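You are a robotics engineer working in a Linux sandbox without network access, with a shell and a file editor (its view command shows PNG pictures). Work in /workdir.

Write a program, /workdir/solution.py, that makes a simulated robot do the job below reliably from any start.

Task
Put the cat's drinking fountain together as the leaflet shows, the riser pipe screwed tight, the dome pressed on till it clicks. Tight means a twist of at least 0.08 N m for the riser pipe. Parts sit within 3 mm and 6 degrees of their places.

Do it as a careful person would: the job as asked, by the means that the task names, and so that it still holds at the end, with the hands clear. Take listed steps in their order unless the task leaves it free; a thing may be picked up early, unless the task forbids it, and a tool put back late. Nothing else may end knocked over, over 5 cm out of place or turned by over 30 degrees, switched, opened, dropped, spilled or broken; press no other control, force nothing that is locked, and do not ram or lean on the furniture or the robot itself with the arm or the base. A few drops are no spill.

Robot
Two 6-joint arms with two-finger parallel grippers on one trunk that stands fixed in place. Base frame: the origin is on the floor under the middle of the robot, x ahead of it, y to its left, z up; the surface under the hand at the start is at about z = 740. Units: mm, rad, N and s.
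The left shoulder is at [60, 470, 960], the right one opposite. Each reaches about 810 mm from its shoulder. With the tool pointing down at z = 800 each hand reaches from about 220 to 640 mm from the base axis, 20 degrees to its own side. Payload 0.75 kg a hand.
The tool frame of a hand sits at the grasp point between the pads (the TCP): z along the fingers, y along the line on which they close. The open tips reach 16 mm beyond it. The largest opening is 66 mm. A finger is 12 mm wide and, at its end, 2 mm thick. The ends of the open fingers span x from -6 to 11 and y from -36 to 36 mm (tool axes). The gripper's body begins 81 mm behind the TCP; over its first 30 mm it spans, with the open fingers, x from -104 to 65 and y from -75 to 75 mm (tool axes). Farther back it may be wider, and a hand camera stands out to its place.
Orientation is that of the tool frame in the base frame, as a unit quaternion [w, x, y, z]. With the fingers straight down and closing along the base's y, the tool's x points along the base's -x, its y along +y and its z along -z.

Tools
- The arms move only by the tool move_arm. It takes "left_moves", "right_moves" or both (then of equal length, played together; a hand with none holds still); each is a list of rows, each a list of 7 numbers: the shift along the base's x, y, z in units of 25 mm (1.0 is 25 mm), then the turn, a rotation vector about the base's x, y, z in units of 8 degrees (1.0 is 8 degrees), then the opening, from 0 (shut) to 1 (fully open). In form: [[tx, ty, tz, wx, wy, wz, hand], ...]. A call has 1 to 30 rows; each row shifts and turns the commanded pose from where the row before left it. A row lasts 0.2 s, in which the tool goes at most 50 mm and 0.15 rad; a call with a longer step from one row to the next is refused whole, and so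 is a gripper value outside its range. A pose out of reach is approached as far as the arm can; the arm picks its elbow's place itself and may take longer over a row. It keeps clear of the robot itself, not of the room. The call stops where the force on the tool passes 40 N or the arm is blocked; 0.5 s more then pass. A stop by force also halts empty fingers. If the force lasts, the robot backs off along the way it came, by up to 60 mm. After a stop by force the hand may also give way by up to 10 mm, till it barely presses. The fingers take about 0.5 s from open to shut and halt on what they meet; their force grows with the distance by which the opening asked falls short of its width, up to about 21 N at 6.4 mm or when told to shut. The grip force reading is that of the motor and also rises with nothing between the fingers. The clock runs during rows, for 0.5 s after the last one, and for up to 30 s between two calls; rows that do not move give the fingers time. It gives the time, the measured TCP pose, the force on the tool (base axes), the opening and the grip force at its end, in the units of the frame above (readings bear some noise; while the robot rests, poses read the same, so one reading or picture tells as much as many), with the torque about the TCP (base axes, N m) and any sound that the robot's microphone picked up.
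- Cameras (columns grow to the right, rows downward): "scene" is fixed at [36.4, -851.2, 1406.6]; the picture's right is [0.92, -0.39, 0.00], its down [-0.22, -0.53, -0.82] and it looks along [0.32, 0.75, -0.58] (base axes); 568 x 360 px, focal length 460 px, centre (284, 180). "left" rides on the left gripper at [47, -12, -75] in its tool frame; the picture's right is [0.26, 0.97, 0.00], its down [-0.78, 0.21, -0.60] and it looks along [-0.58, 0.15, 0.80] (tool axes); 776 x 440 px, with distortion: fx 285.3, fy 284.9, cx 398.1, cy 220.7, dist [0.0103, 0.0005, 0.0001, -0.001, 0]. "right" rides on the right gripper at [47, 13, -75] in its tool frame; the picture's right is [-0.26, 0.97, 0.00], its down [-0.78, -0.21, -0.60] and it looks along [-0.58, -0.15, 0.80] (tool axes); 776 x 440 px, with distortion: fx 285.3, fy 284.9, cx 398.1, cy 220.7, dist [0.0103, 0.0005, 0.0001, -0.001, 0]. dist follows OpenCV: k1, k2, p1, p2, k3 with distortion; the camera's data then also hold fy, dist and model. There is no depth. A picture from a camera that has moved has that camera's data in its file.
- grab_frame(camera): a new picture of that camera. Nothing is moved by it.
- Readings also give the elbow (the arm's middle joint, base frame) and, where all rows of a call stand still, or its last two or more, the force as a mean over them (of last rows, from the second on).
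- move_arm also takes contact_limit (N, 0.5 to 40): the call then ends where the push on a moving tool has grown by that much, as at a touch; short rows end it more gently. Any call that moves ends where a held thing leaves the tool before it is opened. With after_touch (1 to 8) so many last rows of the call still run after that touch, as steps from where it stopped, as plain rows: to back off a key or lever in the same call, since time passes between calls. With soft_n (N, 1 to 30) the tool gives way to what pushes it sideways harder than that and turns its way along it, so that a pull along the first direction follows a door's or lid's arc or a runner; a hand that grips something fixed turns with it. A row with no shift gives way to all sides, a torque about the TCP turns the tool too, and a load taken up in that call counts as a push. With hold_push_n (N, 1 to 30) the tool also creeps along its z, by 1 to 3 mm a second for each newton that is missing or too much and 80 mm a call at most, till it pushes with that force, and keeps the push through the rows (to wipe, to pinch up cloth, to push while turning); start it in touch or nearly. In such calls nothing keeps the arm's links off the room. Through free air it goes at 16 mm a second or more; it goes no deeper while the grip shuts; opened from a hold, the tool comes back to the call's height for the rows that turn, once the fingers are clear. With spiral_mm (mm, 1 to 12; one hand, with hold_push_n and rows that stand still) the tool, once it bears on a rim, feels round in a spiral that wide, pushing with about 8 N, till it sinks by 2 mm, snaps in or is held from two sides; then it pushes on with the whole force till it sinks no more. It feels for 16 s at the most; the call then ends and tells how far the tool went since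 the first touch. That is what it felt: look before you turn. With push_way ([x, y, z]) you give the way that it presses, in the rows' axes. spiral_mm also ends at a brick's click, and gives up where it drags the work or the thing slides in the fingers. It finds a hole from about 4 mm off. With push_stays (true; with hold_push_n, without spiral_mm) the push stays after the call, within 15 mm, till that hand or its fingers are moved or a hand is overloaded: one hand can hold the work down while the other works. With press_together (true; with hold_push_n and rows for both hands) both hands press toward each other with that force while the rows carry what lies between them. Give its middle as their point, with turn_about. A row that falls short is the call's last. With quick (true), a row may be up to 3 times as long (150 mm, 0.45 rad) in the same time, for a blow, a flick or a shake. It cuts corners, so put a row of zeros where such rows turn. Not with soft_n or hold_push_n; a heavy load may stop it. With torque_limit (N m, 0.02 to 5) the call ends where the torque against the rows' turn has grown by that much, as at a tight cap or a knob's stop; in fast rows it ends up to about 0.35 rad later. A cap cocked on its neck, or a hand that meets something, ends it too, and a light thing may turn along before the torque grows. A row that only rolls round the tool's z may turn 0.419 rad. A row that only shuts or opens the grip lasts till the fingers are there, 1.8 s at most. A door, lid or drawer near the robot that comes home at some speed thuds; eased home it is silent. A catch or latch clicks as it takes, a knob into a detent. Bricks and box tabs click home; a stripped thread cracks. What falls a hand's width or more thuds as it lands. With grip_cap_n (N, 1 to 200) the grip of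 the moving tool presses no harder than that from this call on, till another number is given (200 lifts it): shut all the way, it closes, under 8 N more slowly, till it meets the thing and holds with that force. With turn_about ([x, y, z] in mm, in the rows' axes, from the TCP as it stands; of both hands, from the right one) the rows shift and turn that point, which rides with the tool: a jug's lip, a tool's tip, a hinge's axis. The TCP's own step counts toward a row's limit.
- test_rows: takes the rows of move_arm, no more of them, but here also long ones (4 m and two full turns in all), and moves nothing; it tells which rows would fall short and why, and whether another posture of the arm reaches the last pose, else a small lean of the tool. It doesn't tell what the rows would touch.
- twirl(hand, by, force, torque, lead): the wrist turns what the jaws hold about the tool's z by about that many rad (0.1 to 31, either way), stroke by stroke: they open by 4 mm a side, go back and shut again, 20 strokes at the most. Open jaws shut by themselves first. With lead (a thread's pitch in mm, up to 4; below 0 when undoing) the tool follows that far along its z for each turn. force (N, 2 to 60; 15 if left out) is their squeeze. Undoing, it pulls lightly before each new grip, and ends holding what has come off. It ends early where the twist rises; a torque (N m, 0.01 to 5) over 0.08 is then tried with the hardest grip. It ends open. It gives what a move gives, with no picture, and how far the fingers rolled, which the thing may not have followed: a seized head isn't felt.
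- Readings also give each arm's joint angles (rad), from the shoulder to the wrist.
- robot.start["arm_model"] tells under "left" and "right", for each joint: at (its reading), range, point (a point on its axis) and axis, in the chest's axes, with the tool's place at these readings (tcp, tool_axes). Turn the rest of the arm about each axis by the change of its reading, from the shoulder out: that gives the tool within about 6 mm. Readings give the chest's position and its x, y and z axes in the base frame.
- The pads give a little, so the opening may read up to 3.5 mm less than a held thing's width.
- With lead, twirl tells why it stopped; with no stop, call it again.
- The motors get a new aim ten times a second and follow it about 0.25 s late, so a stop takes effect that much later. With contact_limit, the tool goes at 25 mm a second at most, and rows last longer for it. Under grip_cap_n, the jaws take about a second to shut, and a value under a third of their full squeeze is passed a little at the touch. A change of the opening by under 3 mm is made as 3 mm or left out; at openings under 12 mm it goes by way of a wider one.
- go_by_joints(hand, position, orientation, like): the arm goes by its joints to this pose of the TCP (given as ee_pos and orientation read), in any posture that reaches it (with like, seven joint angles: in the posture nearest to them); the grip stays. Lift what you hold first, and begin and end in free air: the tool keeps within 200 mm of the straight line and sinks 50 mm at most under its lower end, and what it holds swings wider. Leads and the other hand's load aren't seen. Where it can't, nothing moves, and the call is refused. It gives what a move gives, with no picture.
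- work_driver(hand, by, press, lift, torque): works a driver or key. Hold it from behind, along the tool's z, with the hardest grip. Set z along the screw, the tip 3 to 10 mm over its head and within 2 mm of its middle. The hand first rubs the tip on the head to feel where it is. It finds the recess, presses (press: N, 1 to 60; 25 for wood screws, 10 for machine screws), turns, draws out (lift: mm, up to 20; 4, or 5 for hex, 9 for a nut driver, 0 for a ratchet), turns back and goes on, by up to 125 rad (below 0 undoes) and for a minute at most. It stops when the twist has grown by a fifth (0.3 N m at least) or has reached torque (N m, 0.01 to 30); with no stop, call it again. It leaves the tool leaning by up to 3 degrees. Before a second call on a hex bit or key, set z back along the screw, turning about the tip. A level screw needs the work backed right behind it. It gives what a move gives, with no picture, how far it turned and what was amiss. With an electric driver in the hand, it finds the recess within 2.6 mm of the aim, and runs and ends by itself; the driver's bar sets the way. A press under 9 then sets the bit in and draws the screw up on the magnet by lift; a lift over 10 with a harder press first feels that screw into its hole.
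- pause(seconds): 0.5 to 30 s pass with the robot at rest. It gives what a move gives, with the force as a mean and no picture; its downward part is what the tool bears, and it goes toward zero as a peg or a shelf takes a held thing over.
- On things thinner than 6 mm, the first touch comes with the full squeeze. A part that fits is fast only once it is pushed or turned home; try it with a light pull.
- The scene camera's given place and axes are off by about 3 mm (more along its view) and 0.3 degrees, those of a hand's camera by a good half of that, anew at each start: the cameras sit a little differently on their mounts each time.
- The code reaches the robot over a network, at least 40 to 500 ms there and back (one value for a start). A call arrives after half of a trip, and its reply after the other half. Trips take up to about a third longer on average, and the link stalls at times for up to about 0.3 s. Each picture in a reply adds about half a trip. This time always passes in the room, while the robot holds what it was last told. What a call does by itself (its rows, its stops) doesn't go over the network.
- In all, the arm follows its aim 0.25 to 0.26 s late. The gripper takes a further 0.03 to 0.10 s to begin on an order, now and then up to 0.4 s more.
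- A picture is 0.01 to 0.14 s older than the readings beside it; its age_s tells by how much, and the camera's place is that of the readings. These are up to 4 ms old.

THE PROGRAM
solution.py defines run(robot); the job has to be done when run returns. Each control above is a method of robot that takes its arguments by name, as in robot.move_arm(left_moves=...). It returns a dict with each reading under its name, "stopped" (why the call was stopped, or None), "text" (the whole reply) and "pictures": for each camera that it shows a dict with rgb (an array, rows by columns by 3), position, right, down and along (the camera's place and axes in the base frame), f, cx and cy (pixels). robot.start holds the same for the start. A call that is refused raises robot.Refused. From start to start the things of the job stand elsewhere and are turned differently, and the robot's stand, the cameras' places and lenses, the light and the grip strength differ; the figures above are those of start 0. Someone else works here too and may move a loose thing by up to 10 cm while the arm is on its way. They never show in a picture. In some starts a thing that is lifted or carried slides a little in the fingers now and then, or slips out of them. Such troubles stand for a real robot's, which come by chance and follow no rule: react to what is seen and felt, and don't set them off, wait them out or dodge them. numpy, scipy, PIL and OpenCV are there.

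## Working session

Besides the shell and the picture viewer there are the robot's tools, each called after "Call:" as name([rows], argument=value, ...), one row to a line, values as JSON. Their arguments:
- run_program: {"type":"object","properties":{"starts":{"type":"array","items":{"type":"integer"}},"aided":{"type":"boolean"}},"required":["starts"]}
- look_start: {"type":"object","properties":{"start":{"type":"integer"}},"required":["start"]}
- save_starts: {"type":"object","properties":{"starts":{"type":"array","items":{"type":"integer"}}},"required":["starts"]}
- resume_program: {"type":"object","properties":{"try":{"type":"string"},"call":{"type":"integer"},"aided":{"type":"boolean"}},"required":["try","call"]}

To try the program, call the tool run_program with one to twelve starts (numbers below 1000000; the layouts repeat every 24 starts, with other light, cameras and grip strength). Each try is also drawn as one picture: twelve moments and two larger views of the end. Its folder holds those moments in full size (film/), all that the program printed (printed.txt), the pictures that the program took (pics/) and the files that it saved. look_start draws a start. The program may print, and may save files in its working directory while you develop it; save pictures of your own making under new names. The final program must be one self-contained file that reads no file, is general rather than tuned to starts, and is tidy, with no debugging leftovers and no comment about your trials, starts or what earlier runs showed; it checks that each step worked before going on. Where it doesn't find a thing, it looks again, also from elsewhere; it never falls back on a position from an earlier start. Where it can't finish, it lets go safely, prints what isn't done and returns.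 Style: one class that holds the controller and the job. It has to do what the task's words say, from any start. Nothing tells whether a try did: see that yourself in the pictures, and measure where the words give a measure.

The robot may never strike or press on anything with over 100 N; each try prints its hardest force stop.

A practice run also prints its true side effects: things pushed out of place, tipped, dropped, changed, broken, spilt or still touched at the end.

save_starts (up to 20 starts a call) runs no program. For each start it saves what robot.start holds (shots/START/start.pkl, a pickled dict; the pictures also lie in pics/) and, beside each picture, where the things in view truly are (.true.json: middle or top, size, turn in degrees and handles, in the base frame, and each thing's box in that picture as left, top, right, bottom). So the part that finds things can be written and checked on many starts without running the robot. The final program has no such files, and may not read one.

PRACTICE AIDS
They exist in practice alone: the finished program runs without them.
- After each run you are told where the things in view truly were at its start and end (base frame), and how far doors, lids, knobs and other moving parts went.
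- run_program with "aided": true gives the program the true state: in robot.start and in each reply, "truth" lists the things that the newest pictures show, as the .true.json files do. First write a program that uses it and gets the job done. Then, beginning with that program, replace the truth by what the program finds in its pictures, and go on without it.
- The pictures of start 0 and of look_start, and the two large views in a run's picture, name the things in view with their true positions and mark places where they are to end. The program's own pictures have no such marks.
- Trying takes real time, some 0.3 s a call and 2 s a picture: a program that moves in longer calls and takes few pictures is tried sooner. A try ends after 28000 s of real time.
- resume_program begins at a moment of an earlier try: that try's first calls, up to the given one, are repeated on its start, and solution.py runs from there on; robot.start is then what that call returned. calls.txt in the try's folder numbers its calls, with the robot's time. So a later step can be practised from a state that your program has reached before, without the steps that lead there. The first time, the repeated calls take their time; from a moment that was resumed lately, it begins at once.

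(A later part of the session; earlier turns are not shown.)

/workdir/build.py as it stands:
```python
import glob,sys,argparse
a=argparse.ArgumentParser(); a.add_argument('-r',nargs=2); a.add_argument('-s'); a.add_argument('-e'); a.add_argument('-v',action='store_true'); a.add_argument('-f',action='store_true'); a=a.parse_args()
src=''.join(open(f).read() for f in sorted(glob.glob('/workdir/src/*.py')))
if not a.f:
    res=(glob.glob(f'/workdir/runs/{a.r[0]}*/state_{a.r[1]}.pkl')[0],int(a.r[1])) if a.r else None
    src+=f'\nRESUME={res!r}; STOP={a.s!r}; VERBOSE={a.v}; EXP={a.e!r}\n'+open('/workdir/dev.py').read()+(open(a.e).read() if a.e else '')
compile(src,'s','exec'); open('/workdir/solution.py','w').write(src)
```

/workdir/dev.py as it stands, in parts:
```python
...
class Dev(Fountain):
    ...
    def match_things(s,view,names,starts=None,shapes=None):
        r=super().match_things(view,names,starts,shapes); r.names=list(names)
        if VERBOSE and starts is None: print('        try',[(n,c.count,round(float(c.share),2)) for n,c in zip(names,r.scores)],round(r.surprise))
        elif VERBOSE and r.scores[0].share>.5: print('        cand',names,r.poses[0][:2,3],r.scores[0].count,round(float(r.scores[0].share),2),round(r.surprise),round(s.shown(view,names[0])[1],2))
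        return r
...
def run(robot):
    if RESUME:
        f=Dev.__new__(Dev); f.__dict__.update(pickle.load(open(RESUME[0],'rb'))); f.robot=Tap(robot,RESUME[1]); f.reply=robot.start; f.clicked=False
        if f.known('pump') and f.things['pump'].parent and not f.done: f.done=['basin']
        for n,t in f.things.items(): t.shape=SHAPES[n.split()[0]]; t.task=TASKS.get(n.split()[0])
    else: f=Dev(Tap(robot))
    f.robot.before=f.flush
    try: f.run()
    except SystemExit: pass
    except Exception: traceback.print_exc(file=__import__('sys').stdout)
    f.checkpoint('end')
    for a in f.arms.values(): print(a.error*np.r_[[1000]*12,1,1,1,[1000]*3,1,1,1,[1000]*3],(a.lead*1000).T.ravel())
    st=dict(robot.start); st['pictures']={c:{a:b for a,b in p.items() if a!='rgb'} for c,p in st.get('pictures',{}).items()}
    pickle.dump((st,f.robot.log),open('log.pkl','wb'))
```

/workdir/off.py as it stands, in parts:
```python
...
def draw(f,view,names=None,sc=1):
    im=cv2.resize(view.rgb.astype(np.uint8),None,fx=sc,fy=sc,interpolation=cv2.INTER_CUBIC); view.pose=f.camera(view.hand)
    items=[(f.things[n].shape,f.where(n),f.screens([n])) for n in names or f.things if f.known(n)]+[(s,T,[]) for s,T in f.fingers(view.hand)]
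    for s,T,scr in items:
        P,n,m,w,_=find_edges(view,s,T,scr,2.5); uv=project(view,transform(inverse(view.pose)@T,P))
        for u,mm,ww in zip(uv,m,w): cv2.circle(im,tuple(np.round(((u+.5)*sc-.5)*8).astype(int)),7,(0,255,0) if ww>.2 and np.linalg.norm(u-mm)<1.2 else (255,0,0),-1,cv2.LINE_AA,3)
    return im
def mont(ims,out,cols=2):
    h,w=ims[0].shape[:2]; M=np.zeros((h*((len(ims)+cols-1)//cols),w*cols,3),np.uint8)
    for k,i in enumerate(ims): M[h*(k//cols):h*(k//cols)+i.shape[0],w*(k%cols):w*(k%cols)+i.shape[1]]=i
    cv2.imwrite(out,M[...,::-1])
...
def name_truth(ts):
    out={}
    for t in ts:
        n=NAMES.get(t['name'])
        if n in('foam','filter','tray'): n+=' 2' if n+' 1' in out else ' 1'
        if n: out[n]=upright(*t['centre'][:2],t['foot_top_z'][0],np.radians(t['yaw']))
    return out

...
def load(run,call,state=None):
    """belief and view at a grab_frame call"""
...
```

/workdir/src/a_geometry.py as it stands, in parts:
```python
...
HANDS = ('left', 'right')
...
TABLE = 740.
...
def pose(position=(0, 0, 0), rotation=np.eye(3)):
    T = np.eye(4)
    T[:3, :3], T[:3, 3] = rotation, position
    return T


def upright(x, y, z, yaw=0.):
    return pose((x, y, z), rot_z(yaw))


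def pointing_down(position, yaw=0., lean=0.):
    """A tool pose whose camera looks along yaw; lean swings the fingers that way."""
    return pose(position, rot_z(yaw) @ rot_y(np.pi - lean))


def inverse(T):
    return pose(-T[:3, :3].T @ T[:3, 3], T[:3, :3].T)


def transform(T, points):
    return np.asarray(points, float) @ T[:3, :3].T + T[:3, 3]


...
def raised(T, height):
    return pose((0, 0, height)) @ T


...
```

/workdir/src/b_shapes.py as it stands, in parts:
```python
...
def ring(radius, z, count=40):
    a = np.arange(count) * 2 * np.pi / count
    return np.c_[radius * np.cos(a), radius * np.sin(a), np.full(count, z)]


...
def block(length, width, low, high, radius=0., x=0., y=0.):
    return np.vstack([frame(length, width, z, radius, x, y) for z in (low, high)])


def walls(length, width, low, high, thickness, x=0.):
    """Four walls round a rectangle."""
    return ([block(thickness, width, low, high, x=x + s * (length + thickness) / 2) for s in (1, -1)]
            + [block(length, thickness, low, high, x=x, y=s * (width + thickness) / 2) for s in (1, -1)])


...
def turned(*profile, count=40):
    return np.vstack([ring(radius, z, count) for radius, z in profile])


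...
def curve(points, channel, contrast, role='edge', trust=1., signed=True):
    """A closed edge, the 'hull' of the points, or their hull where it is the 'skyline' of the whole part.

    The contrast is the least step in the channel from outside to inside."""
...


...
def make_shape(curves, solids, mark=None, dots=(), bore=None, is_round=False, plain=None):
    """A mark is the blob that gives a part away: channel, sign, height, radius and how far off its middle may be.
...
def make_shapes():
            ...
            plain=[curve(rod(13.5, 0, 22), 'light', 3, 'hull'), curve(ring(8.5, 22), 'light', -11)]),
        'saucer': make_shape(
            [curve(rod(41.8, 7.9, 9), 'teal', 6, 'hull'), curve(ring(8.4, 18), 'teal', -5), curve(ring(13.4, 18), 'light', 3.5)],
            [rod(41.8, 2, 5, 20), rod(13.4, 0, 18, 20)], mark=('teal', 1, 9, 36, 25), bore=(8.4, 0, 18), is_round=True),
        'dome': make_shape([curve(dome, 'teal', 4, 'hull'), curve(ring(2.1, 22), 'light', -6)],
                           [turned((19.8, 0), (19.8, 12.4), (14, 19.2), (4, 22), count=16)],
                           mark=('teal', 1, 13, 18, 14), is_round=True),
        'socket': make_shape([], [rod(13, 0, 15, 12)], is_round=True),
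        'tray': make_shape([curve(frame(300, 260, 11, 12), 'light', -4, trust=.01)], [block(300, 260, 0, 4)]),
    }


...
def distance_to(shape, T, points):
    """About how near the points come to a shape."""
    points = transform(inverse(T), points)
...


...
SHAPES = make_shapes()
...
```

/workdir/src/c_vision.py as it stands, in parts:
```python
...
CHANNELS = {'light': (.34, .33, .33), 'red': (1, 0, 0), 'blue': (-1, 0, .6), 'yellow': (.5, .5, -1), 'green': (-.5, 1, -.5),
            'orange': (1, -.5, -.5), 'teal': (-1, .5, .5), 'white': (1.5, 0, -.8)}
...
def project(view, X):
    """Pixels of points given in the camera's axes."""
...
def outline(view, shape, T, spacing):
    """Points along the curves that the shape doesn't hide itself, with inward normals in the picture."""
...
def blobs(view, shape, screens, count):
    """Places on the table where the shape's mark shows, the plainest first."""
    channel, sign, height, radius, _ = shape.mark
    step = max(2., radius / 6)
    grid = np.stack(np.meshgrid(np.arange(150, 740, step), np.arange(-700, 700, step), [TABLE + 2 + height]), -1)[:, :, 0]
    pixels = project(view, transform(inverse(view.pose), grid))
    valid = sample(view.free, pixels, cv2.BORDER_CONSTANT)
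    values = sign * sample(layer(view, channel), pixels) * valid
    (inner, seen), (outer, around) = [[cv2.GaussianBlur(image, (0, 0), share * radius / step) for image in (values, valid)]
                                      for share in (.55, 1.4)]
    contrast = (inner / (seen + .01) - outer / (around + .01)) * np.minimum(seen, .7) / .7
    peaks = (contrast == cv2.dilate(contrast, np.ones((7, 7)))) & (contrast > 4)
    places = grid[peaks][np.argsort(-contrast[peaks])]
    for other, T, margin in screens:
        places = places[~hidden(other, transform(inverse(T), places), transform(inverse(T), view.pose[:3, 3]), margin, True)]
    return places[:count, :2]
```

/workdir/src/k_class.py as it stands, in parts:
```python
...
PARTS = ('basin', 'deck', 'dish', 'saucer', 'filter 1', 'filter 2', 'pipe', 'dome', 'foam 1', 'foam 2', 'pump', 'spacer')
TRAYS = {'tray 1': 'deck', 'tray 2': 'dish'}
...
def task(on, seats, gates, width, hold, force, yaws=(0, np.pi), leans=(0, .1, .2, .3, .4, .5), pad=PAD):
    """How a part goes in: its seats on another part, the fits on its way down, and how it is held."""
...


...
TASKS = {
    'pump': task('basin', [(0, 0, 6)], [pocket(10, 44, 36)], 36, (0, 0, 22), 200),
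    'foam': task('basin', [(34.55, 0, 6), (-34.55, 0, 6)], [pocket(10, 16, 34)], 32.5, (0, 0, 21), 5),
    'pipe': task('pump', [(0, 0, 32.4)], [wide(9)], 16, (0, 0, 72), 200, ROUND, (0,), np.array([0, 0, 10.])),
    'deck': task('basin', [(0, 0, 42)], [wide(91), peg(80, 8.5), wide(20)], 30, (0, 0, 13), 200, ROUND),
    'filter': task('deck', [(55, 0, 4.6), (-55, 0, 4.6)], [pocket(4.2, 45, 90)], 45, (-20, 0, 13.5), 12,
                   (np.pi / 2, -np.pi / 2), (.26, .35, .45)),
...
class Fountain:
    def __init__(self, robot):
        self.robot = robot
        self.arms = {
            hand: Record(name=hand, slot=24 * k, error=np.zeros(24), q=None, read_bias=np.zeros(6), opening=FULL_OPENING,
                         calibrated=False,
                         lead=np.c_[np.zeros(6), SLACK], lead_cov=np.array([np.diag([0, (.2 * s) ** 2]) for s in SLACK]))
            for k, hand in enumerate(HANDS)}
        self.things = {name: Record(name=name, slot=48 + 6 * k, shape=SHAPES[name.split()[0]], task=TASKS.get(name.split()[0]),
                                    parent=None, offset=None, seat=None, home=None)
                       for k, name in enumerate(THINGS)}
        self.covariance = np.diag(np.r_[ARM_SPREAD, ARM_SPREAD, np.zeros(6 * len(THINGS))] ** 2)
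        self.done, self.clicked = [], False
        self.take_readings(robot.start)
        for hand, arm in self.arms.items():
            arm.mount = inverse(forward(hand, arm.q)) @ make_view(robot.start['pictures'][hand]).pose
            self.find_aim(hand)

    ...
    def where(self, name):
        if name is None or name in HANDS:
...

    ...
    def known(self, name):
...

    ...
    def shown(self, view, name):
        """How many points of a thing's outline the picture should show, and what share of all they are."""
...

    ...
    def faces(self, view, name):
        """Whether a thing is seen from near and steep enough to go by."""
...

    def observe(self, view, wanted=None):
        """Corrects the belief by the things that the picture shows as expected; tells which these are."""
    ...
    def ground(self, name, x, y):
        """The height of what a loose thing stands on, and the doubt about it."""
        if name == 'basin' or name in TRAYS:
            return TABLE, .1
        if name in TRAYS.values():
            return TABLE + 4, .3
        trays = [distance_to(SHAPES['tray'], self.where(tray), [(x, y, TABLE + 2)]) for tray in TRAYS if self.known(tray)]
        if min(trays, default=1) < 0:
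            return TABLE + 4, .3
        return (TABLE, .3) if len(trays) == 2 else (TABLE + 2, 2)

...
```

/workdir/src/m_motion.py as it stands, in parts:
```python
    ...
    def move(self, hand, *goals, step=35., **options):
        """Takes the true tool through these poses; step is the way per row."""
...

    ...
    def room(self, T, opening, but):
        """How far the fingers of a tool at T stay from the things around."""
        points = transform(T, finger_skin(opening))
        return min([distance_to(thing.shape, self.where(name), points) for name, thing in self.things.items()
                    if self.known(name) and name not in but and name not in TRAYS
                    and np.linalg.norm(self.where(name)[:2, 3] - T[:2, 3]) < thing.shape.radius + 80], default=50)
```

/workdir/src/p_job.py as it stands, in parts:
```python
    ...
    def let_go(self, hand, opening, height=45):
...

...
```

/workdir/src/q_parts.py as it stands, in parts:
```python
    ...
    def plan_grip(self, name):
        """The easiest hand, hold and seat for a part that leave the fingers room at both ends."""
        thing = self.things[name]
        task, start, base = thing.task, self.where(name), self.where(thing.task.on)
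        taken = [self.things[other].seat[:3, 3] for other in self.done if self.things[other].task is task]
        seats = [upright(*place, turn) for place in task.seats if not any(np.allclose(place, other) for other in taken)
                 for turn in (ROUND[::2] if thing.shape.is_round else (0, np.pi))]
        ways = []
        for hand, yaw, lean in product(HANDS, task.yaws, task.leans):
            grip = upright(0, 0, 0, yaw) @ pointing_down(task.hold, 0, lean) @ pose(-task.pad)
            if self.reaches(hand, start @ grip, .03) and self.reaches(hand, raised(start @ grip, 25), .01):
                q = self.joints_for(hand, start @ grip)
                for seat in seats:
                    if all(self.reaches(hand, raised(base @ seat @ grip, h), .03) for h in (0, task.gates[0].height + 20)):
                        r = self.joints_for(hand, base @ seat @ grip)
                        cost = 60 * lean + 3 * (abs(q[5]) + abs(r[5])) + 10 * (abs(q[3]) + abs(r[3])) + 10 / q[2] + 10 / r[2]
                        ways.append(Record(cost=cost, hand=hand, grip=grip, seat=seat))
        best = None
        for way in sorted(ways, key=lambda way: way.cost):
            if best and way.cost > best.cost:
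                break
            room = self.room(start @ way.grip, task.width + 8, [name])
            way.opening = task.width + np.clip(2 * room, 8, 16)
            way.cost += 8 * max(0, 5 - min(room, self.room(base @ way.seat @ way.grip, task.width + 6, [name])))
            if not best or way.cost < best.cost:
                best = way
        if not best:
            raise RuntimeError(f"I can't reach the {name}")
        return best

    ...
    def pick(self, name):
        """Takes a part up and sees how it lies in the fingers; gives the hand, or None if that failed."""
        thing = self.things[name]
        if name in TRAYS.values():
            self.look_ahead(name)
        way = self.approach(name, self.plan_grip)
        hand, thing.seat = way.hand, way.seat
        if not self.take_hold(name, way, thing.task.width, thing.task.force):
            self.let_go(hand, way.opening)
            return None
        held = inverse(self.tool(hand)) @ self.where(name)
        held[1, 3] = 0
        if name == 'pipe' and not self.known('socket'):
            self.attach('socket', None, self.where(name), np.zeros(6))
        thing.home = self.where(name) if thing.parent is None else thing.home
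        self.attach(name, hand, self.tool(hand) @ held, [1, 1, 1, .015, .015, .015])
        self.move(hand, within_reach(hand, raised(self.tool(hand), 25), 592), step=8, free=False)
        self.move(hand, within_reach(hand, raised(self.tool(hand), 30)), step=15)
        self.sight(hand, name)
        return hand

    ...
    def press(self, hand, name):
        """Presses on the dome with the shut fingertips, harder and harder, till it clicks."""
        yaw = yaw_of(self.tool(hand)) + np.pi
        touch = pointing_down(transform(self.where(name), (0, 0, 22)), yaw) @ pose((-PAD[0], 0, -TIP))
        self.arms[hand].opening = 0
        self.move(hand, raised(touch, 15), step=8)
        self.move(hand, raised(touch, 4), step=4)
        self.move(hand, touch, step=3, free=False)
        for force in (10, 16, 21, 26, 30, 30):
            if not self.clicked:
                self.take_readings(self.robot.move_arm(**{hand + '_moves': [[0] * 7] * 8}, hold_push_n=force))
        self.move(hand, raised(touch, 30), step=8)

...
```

View /workdir/pics/a.png

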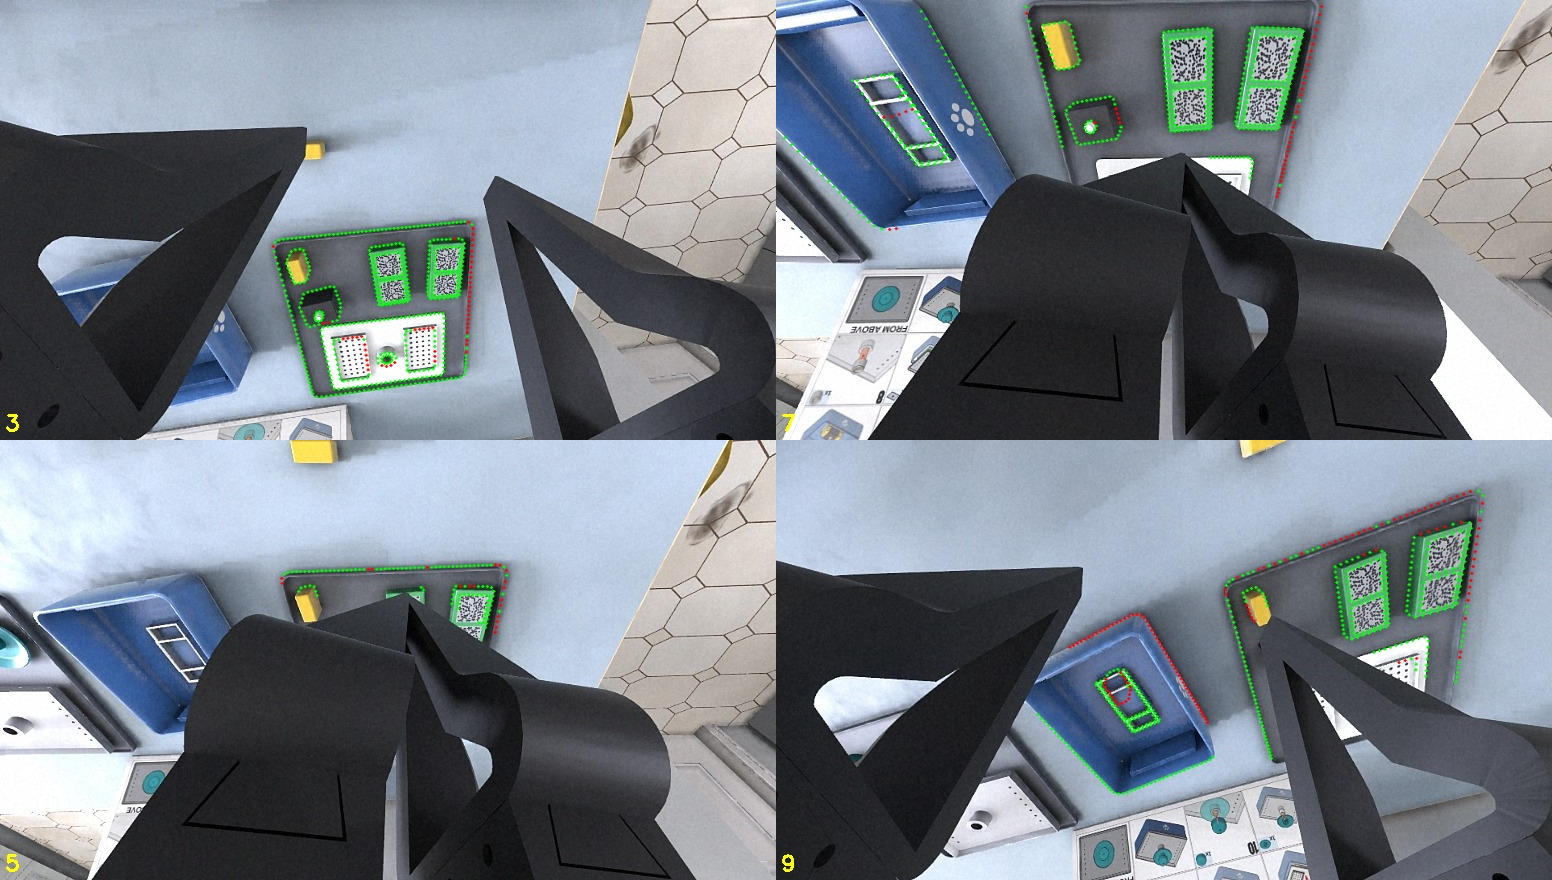

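```bash
cd /workdir; python - <<'E'
def sub(p,a,b):
    s=open(p).read(); assert s.count(a)==1,(p,a,s.count(a)); open(p,'w').write(s.replace(a,b))
sub('src/c_vision.py',"& (contrast > 4)\n","& (contrast > 4) & ((inner > 0) | (sign < 0))\n")
sub('src/b_shapes.py',"[block(300, 260, 0, 4)]),","walls(288, 248, 0, 11, 6)),")
sub('src/k_class.py',"""        trays = [distance_to(SHAPES['tray'], self.where(tray), [(x, y, TABLE + 2)]) for tray in TRAYS if self.known(tray)]
        if min(trays, default=1) < 0:
""","""        trays = [transform(inverse(self.where(tray)), (x, y, TABLE)) for tray in TRAYS if self.known(tray)]
        if any((np.abs(point) < SHAPES['tray'].high).all() for point in trays):
""")
sub('src/m_motion.py',"if self.known(name) and name not in but and name not in TRAYS\n","if self.known(name) and name not in but\n")
sub('src/q_parts.py',"self.move(hand, raised(touch, 30), step=8)","self.move(hand, raised(touch, 50), step=8)")
sub('src/k_class.py',"(-20, 0, 13.5)","(-20, 0, 14)")
sub('src/q_parts.py',"""            grip = upright(0, 0, 0, yaw) @ pointing_down(task.hold, 0, lean) @ pose(-task.pad)
""","""            grip = upright(0, 0, thing.higher, yaw) @ pointing_down(task.hold, 0, lean) @ pose(-task.pad)
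""")
sub('src/q_parts.py',"""            self.let_go(hand, way.opening)
            return None
""","""            if self.arms[hand].gap > thing.task.width:
                thing.higher = 2.5 - thing.higher
            self.let_go(hand, way.opening)
            return None
""")
sub('src/k_class.py',"seat=None, home=None)","seat=None, home=None, higher=0.)")
sub('dev.py',"t.task=TASKS.get(n.split()[0])\n","t.task=TASKS.get(n.split()[0]); t.higher=getattr(t,'higher',0)\n")
E
sed -n '/=== put dome/,/=== press/p' runs/031_start3/printed.txt | cut -c1-200; python mo.py 031_start7 396 403 410 417
```

```text
=== put dome at call 387, t 681.6
   [388] right at [319.9  -6.9 912.8] miss [-1.8  0.4  0.6  0.4  0.2 -0.3] gap 38.1 F [-0.5, 1.2, 2.0] t 687.4 
   [389] right saw dish:327/0.93 saucer:76/1.00 S 1 cam [ 0.   0.   0.3 -0.   0.  -0. ]
   [389] right saw dome:77/0.62 S 0 cam [ 0. -0.  0.  0.  0.  0.]
   [390] right at [322.6  -8.8 895.3] miss [ 0.9 -1.4 -1.8 -0.1 -0.2 -0. ] gap 38.1 F [-1.6, -1.2, 2.2] t 689.9 
   [391] right saw dish:334/0.92 saucer:82/1.00 dome:77/0.74 S 2 cam [-0.1 -0.1  0.1  0.   0.  -0. ]
      dome off seat [ 0.7 -1.3 13.3 -0.3 -0.2 -0. ]
   [392] right at [323.   -7.8 896.8] miss [ 1.1 -0.4 -0.3 -0.1 -0.3 -0. ] gap 38.1 F [2.2, 4.3, -1.2] t 691.6 
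   [393] right saw dish:334/0.92 saucer:82/1.00 S 1 cam [ 0.1 -0.  -0.  -0.  -0.  -0. ]
   [393] right saw dome:78/0.68 S 0 cam [-0.  0. -0.  0.  0.  0.]
      dome off seat [ 1.  -0.3 14.6 -0.1 -0.3 -0.1]
   [394] right at [320.6  -7.3 884.6] miss [-1.3  0.1  0.6 -0.   0.2  0.1] gap 38.1 F [0.8, 0.4, 1.3] t 694.5 
   [395] right saw dish:341/0.92 saucer:109/1.00 S 7 cam [ 0.1  0.   0.  -0.   0.1  0. ]
   [395] NOT SEEN dome
      dome off seat [-1.   0.1  2.7 -0.   0.2  0.2]
   [396] right at [321.9  -6.5 884. ] miss [ 0.1  0.9  5.   0.4 -0.1  0. ] gap 38.1 F [2.1, 3.0, 9.9] t 696.7 
   [397] right grip 46.6 gap 46.9 0.0
   [398] right at [321.5  -7.7 924.6] miss [-0.1 -0.3  0.2 -0.  -0.1  0.1] gap 46.9 F [0.6, 0.8, -3.5] t 699.7 
   [399] right at [320.2  -8.3 949.8] miss [-1.2 -0.6  0.2  0.1  0.2  0. ] gap 66.1 F [0.7, 0.5, -2.7] t 701.1 
   [400] right saw dish:373/0.87 saucer:101/1.00 dome:67/0.78 S 5 cam [ 0.1  0.   0.2 -0.   0.  -0. ]
      dome off seat [-0.   0.1  1.6 -0.   0.4  0.1]
      truth spacer [322.0, -13.0, 833.0] [822.0, 844.0] -59.0 0 err [-2.   1.6 -0.2] -86.6
      truth saucer [322.0, -13.0, 853.0] [844.0, 862.0] -55.0 0 err [-2.   1.6  1.2] 89.8
      truth dome [322.0, -13.0, 876.0] [864.0, 887.0] -38.0 0 err [-2.5  1.2  1.8] -78.4
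=== press at call 400, t 701.1[ WARN:0@0.013] global loadsave.cpp:275 findDecoder imread_('/workdir/runs/031_start7/ov/396.jpg'): can't open/read file: check file path/integrity
Traceback (most recent call last):
  File "/workdir/mo.py", line 4, in <module>
    cv2.imwrite('/workdir/pics/a.png',np.vstack([np.hstack(ims[k:k+2]) for k in range(0,len(ims),2)]))
                                                 ~~~~~~~~~^^^^^^^^^^^^
ValueError: all the input arrays must have same number of dimensions, but the array at index 0 has 1 dimension(s) and the array at index 1 has 3 dimension(s)
```

View /workdir/pics/a.png

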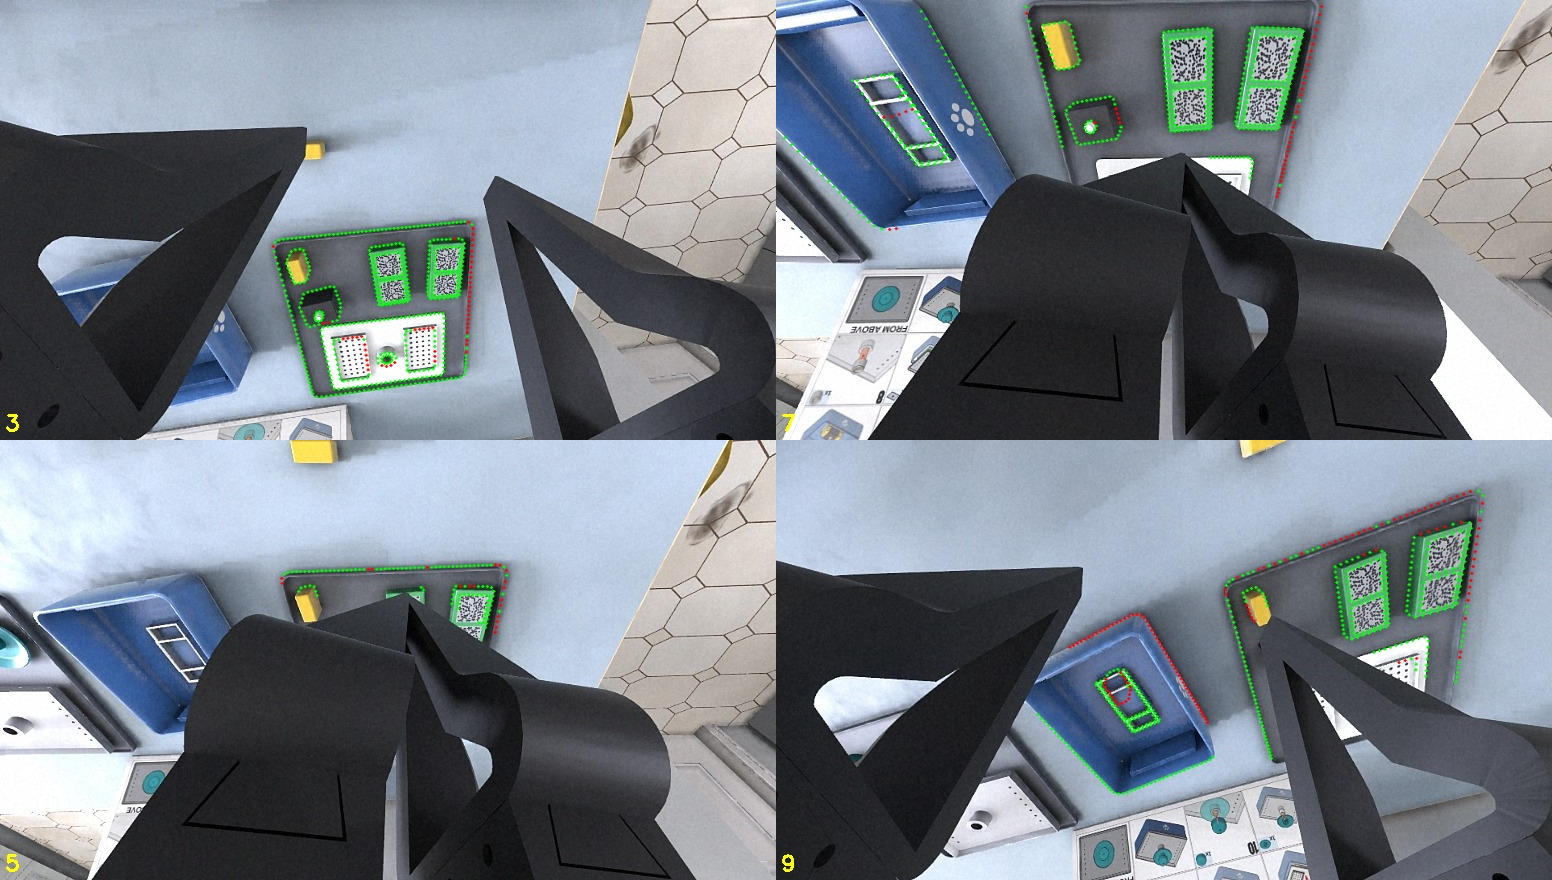

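```bash
cd /workdir; cat > zo.py <<'E'
"""zo.py NAME run:call ... -> zoomed raw/overlay pairs around a thing"""
from off import *
name=sys.argv[1]; ims=[]
for a in sys.argv[2:]:
    run,call=a.split(':'); f,v=load(run,int(call)); f.observe(v,name)
    s=f.things[name].shape; T=f.where(name); P=outline(v,s,T,4.)[0]; uv=project(v,transform(inverse(v.pose)@T,P))
    c=(uv.min(0)+uv.max(0))/2; r=(uv.max(0)-uv.min(0)).max()*.65; sc=int(max(1,min(6,200/r+.5)))
    raw=cv2.resize(v.rgb.astype(np.uint8),None,fx=sc,fy=sc,interpolation=cv2.INTER_CUBIC)
    for im in (raw,draw(f,v,[name],sc)): ims.append(cv2.getRectSubPix(im,(390,390),tuple(map(float,c*sc))))
mont(ims,'pics/a.png',4)
E
OMP_NUM_THREADS=1 python zo.py dome 031_start3:389 031_start3:395 031_start3:400 031_start7:410 031_start3:384 031_start22:451; ls runs/031_start3/ov | tail -12
```

```text
368.jpg
373.jpg
378.jpg
380.jpg
382.jpg
387.jpg
389.jpg
391.jpg
393.jpg
395.jpg
400.jpg
409.jpgTraceback (most recent call last):
  File "/workdir/zo.py", line 5, in <module>
    run,call=a.split(':'); f,v=load(run,int(call)); f.observe(v,name)
                               ~~~~^^^^^^^^^^^^^^^
  File "/workdir/off.py", line 37, in load
    k=[e[0] for e in grabs].index(call); files=sorted([f for f in glob.glob(d+'/pics/*.png') if not f.split('/')[-1].startswith('000')],key=lambda f:int(f.split('/')[-1].split('_')[0]))
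ValueError: 384 is not in list
```

View /workdir/pics/a.png

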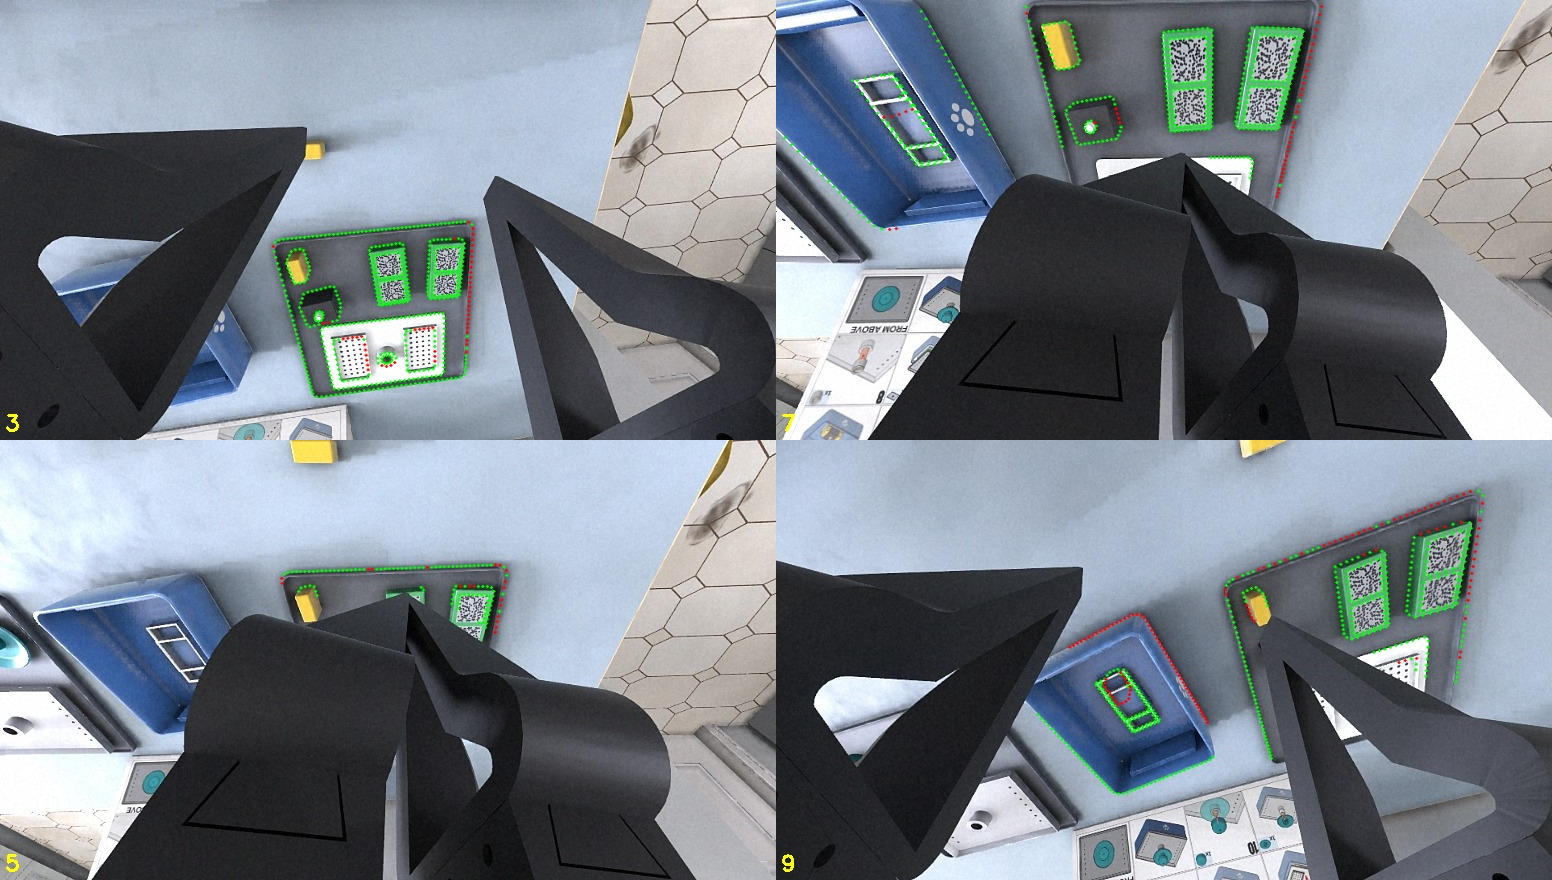

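```bash
cd /workdir; OMP_NUM_THREADS=1 python zo.py dome 031_start3:389 031_start3:395 031_start3:400 031_start7:410 031_start3:382 031_start22:451 && echo built
```

```text
built
```

View /workdir/pics/a.png

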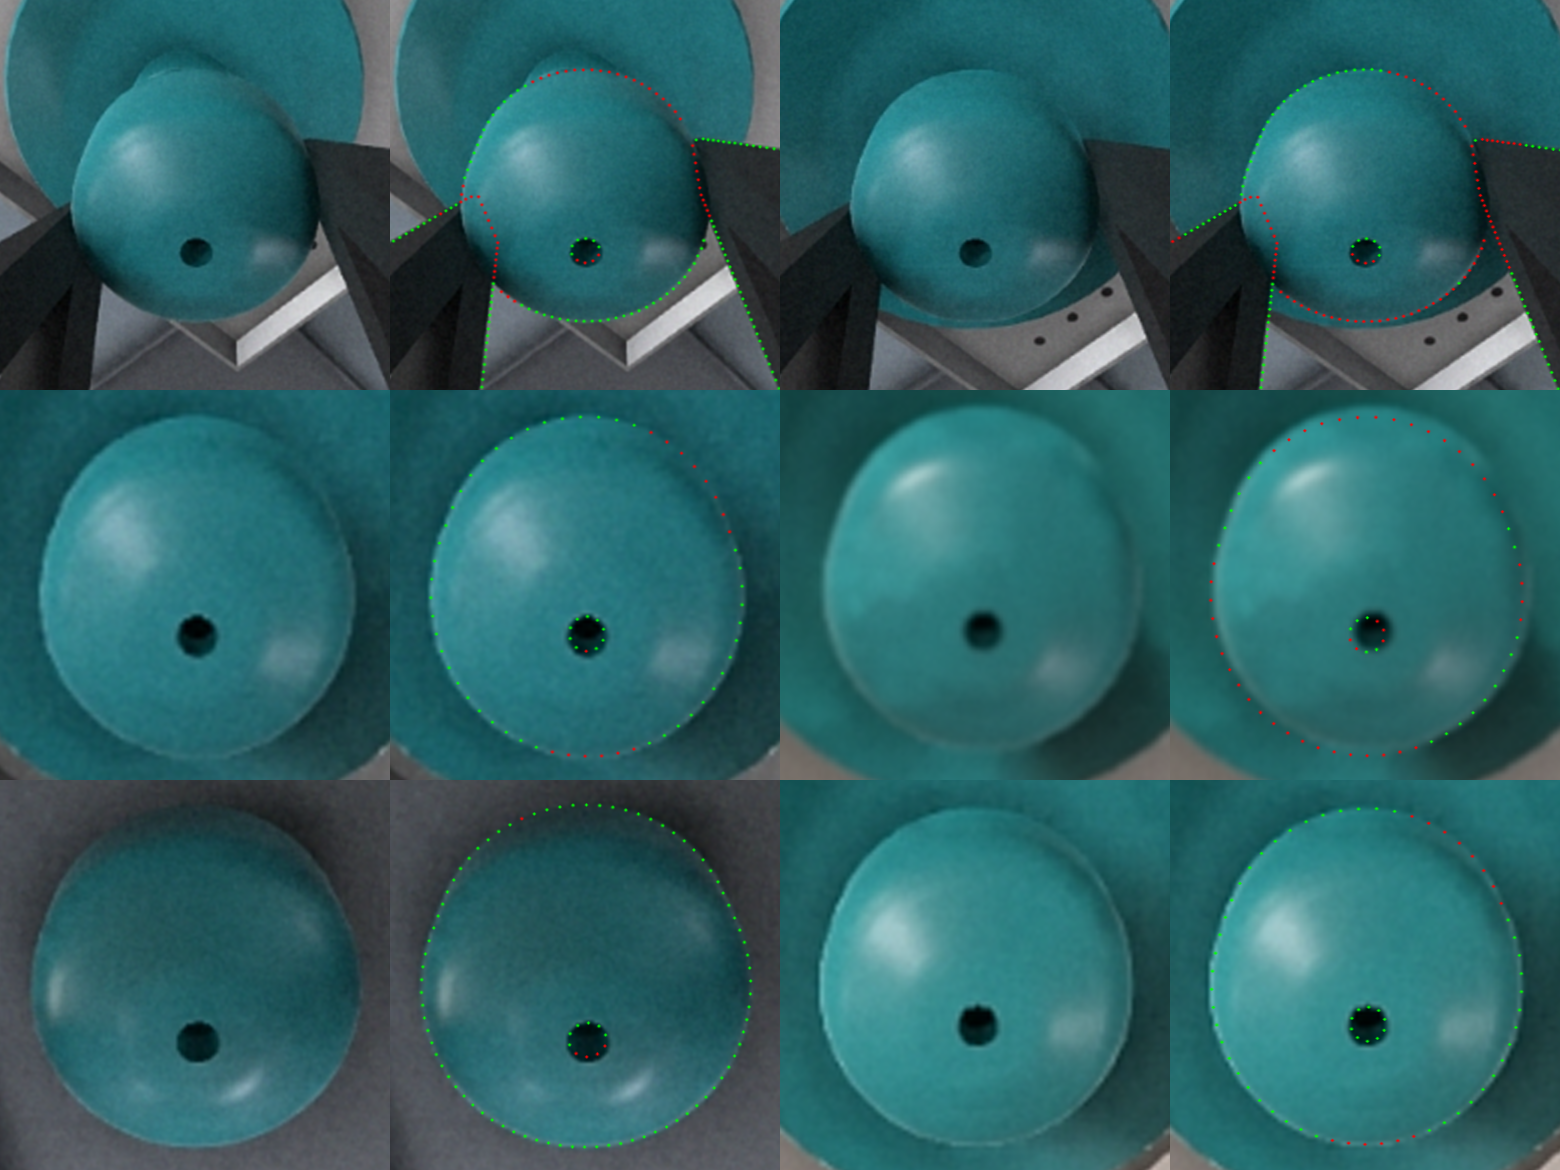

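```bash
cd /workdir; cat > ev.py <<'E'
"""offline: shares of a thing in the pictures taken while it was the job at hand"""
from off import *
import re
def calls_of(run,name):
    d=glob.glob(f'/workdir/runs/{run}*')[0]; txt=open(d+'/printed.txt').read()
    marks=[(m.group(1),int(m.group(2))) for m in re.finditer(r'=== (.*) at call (\d+)',txt)]
    marks=[m for m in marks if not m[0].startswith(('put','press'))]; out=[]
    for (n,a),(_,b) in zip(marks,marks[1:]):
        if n.split()[0]==name.split()[0]: out+=[(n,c) for c in range(a+1,b+1) if glob.glob(d+f'/st/{c:03d}.pkl')]
    return out
def evaluate(runs,name,variants,only=None):
    for run in runs:
        for n,c in calls_of(run,only or name):
            n=name if only else n
            f,v=load(run,c)
            if not f.known(n) or f.shown(v,n)[0]<16: continue
            others=[m for m in PARTS if m!=n and f.known(m) and f.shown(v,m)[0]>=16 and f.faces(v,m) and f.match_things(v,[m]).scores[0].share>.7]
            ts=[T for m,T in name_truth(f.truth).items() if m.split()[0]==n.split()[0]]
            row=[]
            for s in variants:
                f.things[n].shape=s; r=f.match_things(v,[n]+others); T=r.poses[0]
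                e=min([T[:3,3]-t[:3,3] for t in ts],key=np.linalg.norm) if ts else np.zeros(3)
                row.append(f'{r.scores[0].share:.2f} S{r.surprise:3.0f} {e[0]:5.1f}{e[1]:5.1f}{e[2]:5.1f}')
            print(run,c,'held' if f.things[n].parent in HANDS else '    ',' | '.join(row))
E
cat > t12.py <<'E'
from ev import *
CHANNELS['cyan']=(-.3,.65,.65)
def D(R=19.8,H=22,e=9.6): return turned((R, 0), *[(.3 + (R-.3) * np.cos(a), H-e + e * np.sin(a)) for a in np.linspace(0, np.pi / 2, 7)])
def S(*curves): s=Record(**vars(SHAPES['dome'])); s.curves=list(curves); return s
V=[SHAPES['dome'],S(curve(D(),'light',2,'hull',signed=False),curve(ring(2.35,22),'light',-6)),S(curve(D(),'cyan',2,'hull',signed=False),curve(ring(2.35,22),'light',-6)),
 S(curve(D(19.9,22.5),'light',2,'hull',signed=False),curve(ring(2.35,22.3),'light',-6)),S(curve(D(20,22.5,10),'light',1.5,'hull',signed=False),curve(ring(2.4,22.3),'light',-6))]
evaluate(['031_start3','031_start7','031_start22'],'dome',V)
E
OMP_NUM_THREADS=1 python t12.py
```

```text
031_start3 380      1.00 S  0  -2.7  0.6  0.8 | 0.99 S  4  -2.9  0.6  1.1 | 0.93 S  2  -2.8  0.6  1.0 | 0.99 S  0  -2.8  0.6  0.9 | 1.00 S  0  -2.7  0.6  0.8
031_start3 382      0.95 S  0  -2.9  0.6  0.8 | 0.88 S  2  -2.9  0.6  1.0 | 0.94 S  2  -2.9  0.6  1.0 | 0.88 S  1  -2.8  0.6  0.7 | 0.88 S  1  -2.7  0.6  0.7
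031_start3 387 held 0.94 S  0  -3.1  0.8  1.2 | 0.96 S  4  -3.1  0.7  0.5 | 0.79 S  1  -3.4  0.9  2.0 | 0.95 S  7  -2.8  0.6 -0.5 | 0.97 S  7  -2.7  0.6 -0.5
031_start3 389 held 0.62 S  1  -2.4  1.2  2.2 | 0.90 S  3  -2.4  1.0  2.1 | 0.86 S  3  -2.6  1.0  3.0 | 0.90 S  6  -2.2  1.2  1.3 | 0.90 S  6  -2.1  1.3  1.3
031_start3 391 held 0.74 S  2  -2.4  0.8  2.5 | 0.87 S  3  -2.3  0.7  2.5 | 0.86 S  3  -2.3  0.7  2.9 | 0.86 S  4  -2.1  0.8  2.0 | 0.86 S  3  -2.0  0.9  1.9
031_start3 393 held 0.70 S  2  -3.1  0.8  1.8 | 0.85 S  3  -2.9  0.7  1.8 | 0.85 S  4  -2.8  0.7  1.9 | 0.85 S  5  -2.8  0.8  1.2 | 0.87 S  5  -2.7  0.9  1.3
031_start3 395 held 0.39 S  7  -2.3  1.2  1.8 | 0.90 S  9  -2.4  1.2  2.1 | 0.89 S  9  -2.4  1.2  2.0 | 0.77 S  8  -2.1  1.3  1.5 | 0.83 S  9  -2.1  1.4  1.4
031_start3 400      0.78 S  5  -2.5  1.2  1.8 | 0.96 S  7  -2.7  1.0  3.6 | 0.96 S  7  -2.7  1.0  3.3 | 0.96 S  5  -2.6  1.1  2.6 | 0.96 S  5  -2.5  1.3  2.4
031_start3 409      0.78 S 61  -3.2  1.3  2.2 | 0.99 S 63  -3.3  1.2  3.5 | 1.00 S 62  -3.3  1.2  3.4 | 0.99 S 61  -3.2  1.3  2.7 | 0.99 S 62  -3.2  1.4  2.6
031_start7 390      0.97 S  0  -0.6 -1.1  2.0 | 0.97 S  0  -0.7 -0.9  2.2 | 0.97 S  0  -0.7 -1.0  2.1 | 0.96 S  1  -0.6 -1.0  1.9 | 0.97 S  1  -0.5 -1.0  1.8
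031_start7 392      0.98 S  1  -0.6 -1.1  1.8 | 0.92 S  1  -0.7 -0.9  2.1 | 0.99 S  0  -0.7 -0.9  2.0 | 0.92 S  2  -0.6 -0.9  1.8 | 0.96 S  3  -0.5 -1.0  1.7
031_start7 397 held 0.96 S  1  -0.5 -2.2  1.4 | 0.79 S  1  -0.6 -2.1  1.9 | 0.74 S  1  -0.8 -1.9  2.1 | 0.83 S  2  -0.3 -2.1  1.0 | 0.83 S  2  -0.2 -2.1  1.0
031_start7 399 held 0.84 S  5   0.8 -2.4  1.2 | 0.95 S  4   0.8 -2.6  1.7 | 0.95 S  4   0.8 -2.5  1.7 | 0.96 S  9   1.0 -2.3  0.8 | 0.97 S  8   1.0 -2.2  0.8
031_start7 401 held 0.72 S  2   0.8 -2.3  1.8 | 0.83 S  3   0.9 -2.4  2.0 | 0.83 S  2   0.9 -2.3  2.0 | 0.83 S  4   0.9 -2.2  1.3 | 0.86 S  4   1.0 -2.1  1.3
031_start7 403 held 0.70 S  2   1.1 -2.4  2.1 | 0.78 S  3   1.3 -2.5  2.1 | 0.78 S  3   1.2 -2.5  2.3 | 0.75 S  5   1.4 -2.3  1.6 | 0.76 S  5   1.4 -2.2  1.5
031_start7 405 held 0.68 S  2   0.3 -2.8  2.0 | 0.88 S  2   0.3 -2.8  1.9 | 0.96 S  2   0.3 -2.8  1.8 | 0.88 S  2   0.5 -2.6  1.1 | 0.89 S  2   0.5 -2.5  1.1
031_start7 410      0.64 S  6   0.9 -2.9  1.6 | 0.91 S  8   0.9 -3.3  3.5 | 0.97 S  7   0.9 -3.2  3.0 | 0.91 S  5   1.0 -3.0  2.5 | 0.93 S  4   1.1 -2.9  2.3
031_start7 417      0.63 S  7   1.0 -3.2  2.1 | 0.90 S  8   0.9 -3.3  3.3 | 0.96 S  7   0.9 -3.3  3.0 | 0.91 S  6   1.0 -3.2  2.6 | 0.94 S  6   1.1 -3.1  2.5
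031_start22 431      0.96 S  2  -6.1 -2.9  0.3 | 0.96 S  6  -6.2 -2.8  0.6 | 0.97 S  4  -6.2 -2.8  0.6 | 0.96 S  2  -6.2 -2.8  0.4 | 0.97 S  1  -6.1 -2.9  0.3
031_start22 433      0.96 S  0  -6.1 -2.5  0.3 | 0.79 S  1  -5.9 -2.4  0.4 | 0.95 S  4  -6.2 -2.5  0.6 | 0.80 S  1  -6.1 -2.5  0.3 | 0.84 S  1  -6.0 -2.5  0.3
031_start22 438 held 0.92 S  2  -5.9 -2.7  0.7 | 0.96 S  6  -5.9 -2.8  0.1 | 0.94 S  4  -6.1 -2.7  1.5 | 0.94 S  8  -5.6 -2.9 -0.9 | 0.96 S  7  -5.5 -2.9 -0.9
031_start22 440 held 0.66 S  1  -1.4 -2.8  1.7 | 0.94 S  4  -1.7 -2.9  2.2 | 0.92 S  4  -1.7 -2.9  2.2 | 0.92 S  3  -1.5 -2.8  1.4 | 0.94 S  3  -1.4 -2.7  1.4
031_start22 442 held 0.68 S  1  -1.1 -2.4  1.6 | 0.87 S  3  -1.3 -2.4  1.8 | 0.83 S  3  -1.3 -2.4  1.9 | 0.85 S  4  -1.1 -2.3  1.2 | 0.86 S  4  -1.1 -2.2  1.2
031_start22 444 held 0.69 S  1  -1.3 -3.0  1.9 | 0.88 S  3  -1.4 -3.0  2.0 | 0.85 S  2  -1.2 -3.0  1.8 | 0.86 S  4  -1.3 -2.9  1.3 | 0.92 S  4  -1.2 -2.8  1.4
031_start22 446 held 0.54 S 57  -1.4 -2.9  3.6 | 0.95 S 52  -1.4 -2.8  2.2 | 0.94 S 52  -1.4 -2.8  2.2 | 0.86 S 49  -1.1 -2.7  2.1 | 0.89 S 49  -1.0 -2.6  2.0
031_start22 451      0.79 S 13  -1.4 -2.6  1.5 | 1.00 S 12  -1.7 -2.8  3.7 | 0.96 S 12  -1.7 -2.8  3.5 | 1.00 S 11  -1.6 -2.6  2.8 | 1.00 S 11  -1.4 -2.5  2.5
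031_start22 460      0.82 S 10  -1.3 -2.4  1.5 | 0.95 S  9  -1.5 -2.6  3.4 | 0.96 S  8  -1.5 -2.5  3.2 | 0.96 S  7  -1.4 -2.5  2.5 | 0.99 S  8  -1.3 -2.4  2.4
```

```bash
cd /workdir; cat > sub.py <<'E'
def sub(p,a,b):
    p=p if '/' in p or p.endswith('.py') else __import__('glob').glob(f'/workdir/src/{p}_*.py')[0]
    s=open(p).read(); assert s.count(a)==1,(p,a,s.count(a)); open(p,'w').write(s.replace(a,b))
E
python - <<'E'
from sub import sub
sub('b',"dome = turned((19.8, 0), *[(.3 + 19.5 * np.cos(a), 12.4 + 9.6 * np.sin(a))","dome = turned((20, 0), *[(.3 + 19.7 * np.cos(a), 12.5 + 10 * np.sin(a))")
sub('b',"""        'dome': make_shape([curve(dome, 'teal', 4, 'hull'), curve(ring(2.1, 22), 'light', -6)],
                           [turned((19.8, 0), (19.8, 12.4), (14, 19.2), (4, 22), count=16)],
                           mark=('teal', 1, 13, 18, 14), is_round=True),
""","""        'dome': make_shape(
            [curve(dome, 'light', 1.7, 'hull', signed=False), curve(ring(2.4, 22.3), 'light', -6)],
            [turned((19.8, 0), (19.8, 12.4), (14, 19.2), (4, 22), count=16)], mark=('teal', 1, 13, 18, 14), is_round=True,
            plain=[curve(dome, 'teal', 4, 'hull'), curve(ring(2.4, 22.3), 'light', -6)]),
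""")
E
cat > rep.sh <<'E'
# rep.sh RUN : short report of a batch
for d in /workdir/runs/$1_start*; do echo "--- $(basename $d) $(grep -E '^=== ' $d/printed.txt | grep -v -E 'press' | sed -E 's/=== (.*) at call ([0-9]+).*/\1:\2/; s/put [a-z]+( [12])?/+/' | tr '\n' ' ')"; grep -E "NOT SEEN|STOPPED|slipped|can't|move_arm|Traceback|Error|Not done|put together" $d/printed.txt | grep -v "heard: snap'\]" | cut -c1-170; done
E
python build.py
```

```text
(no output)
```

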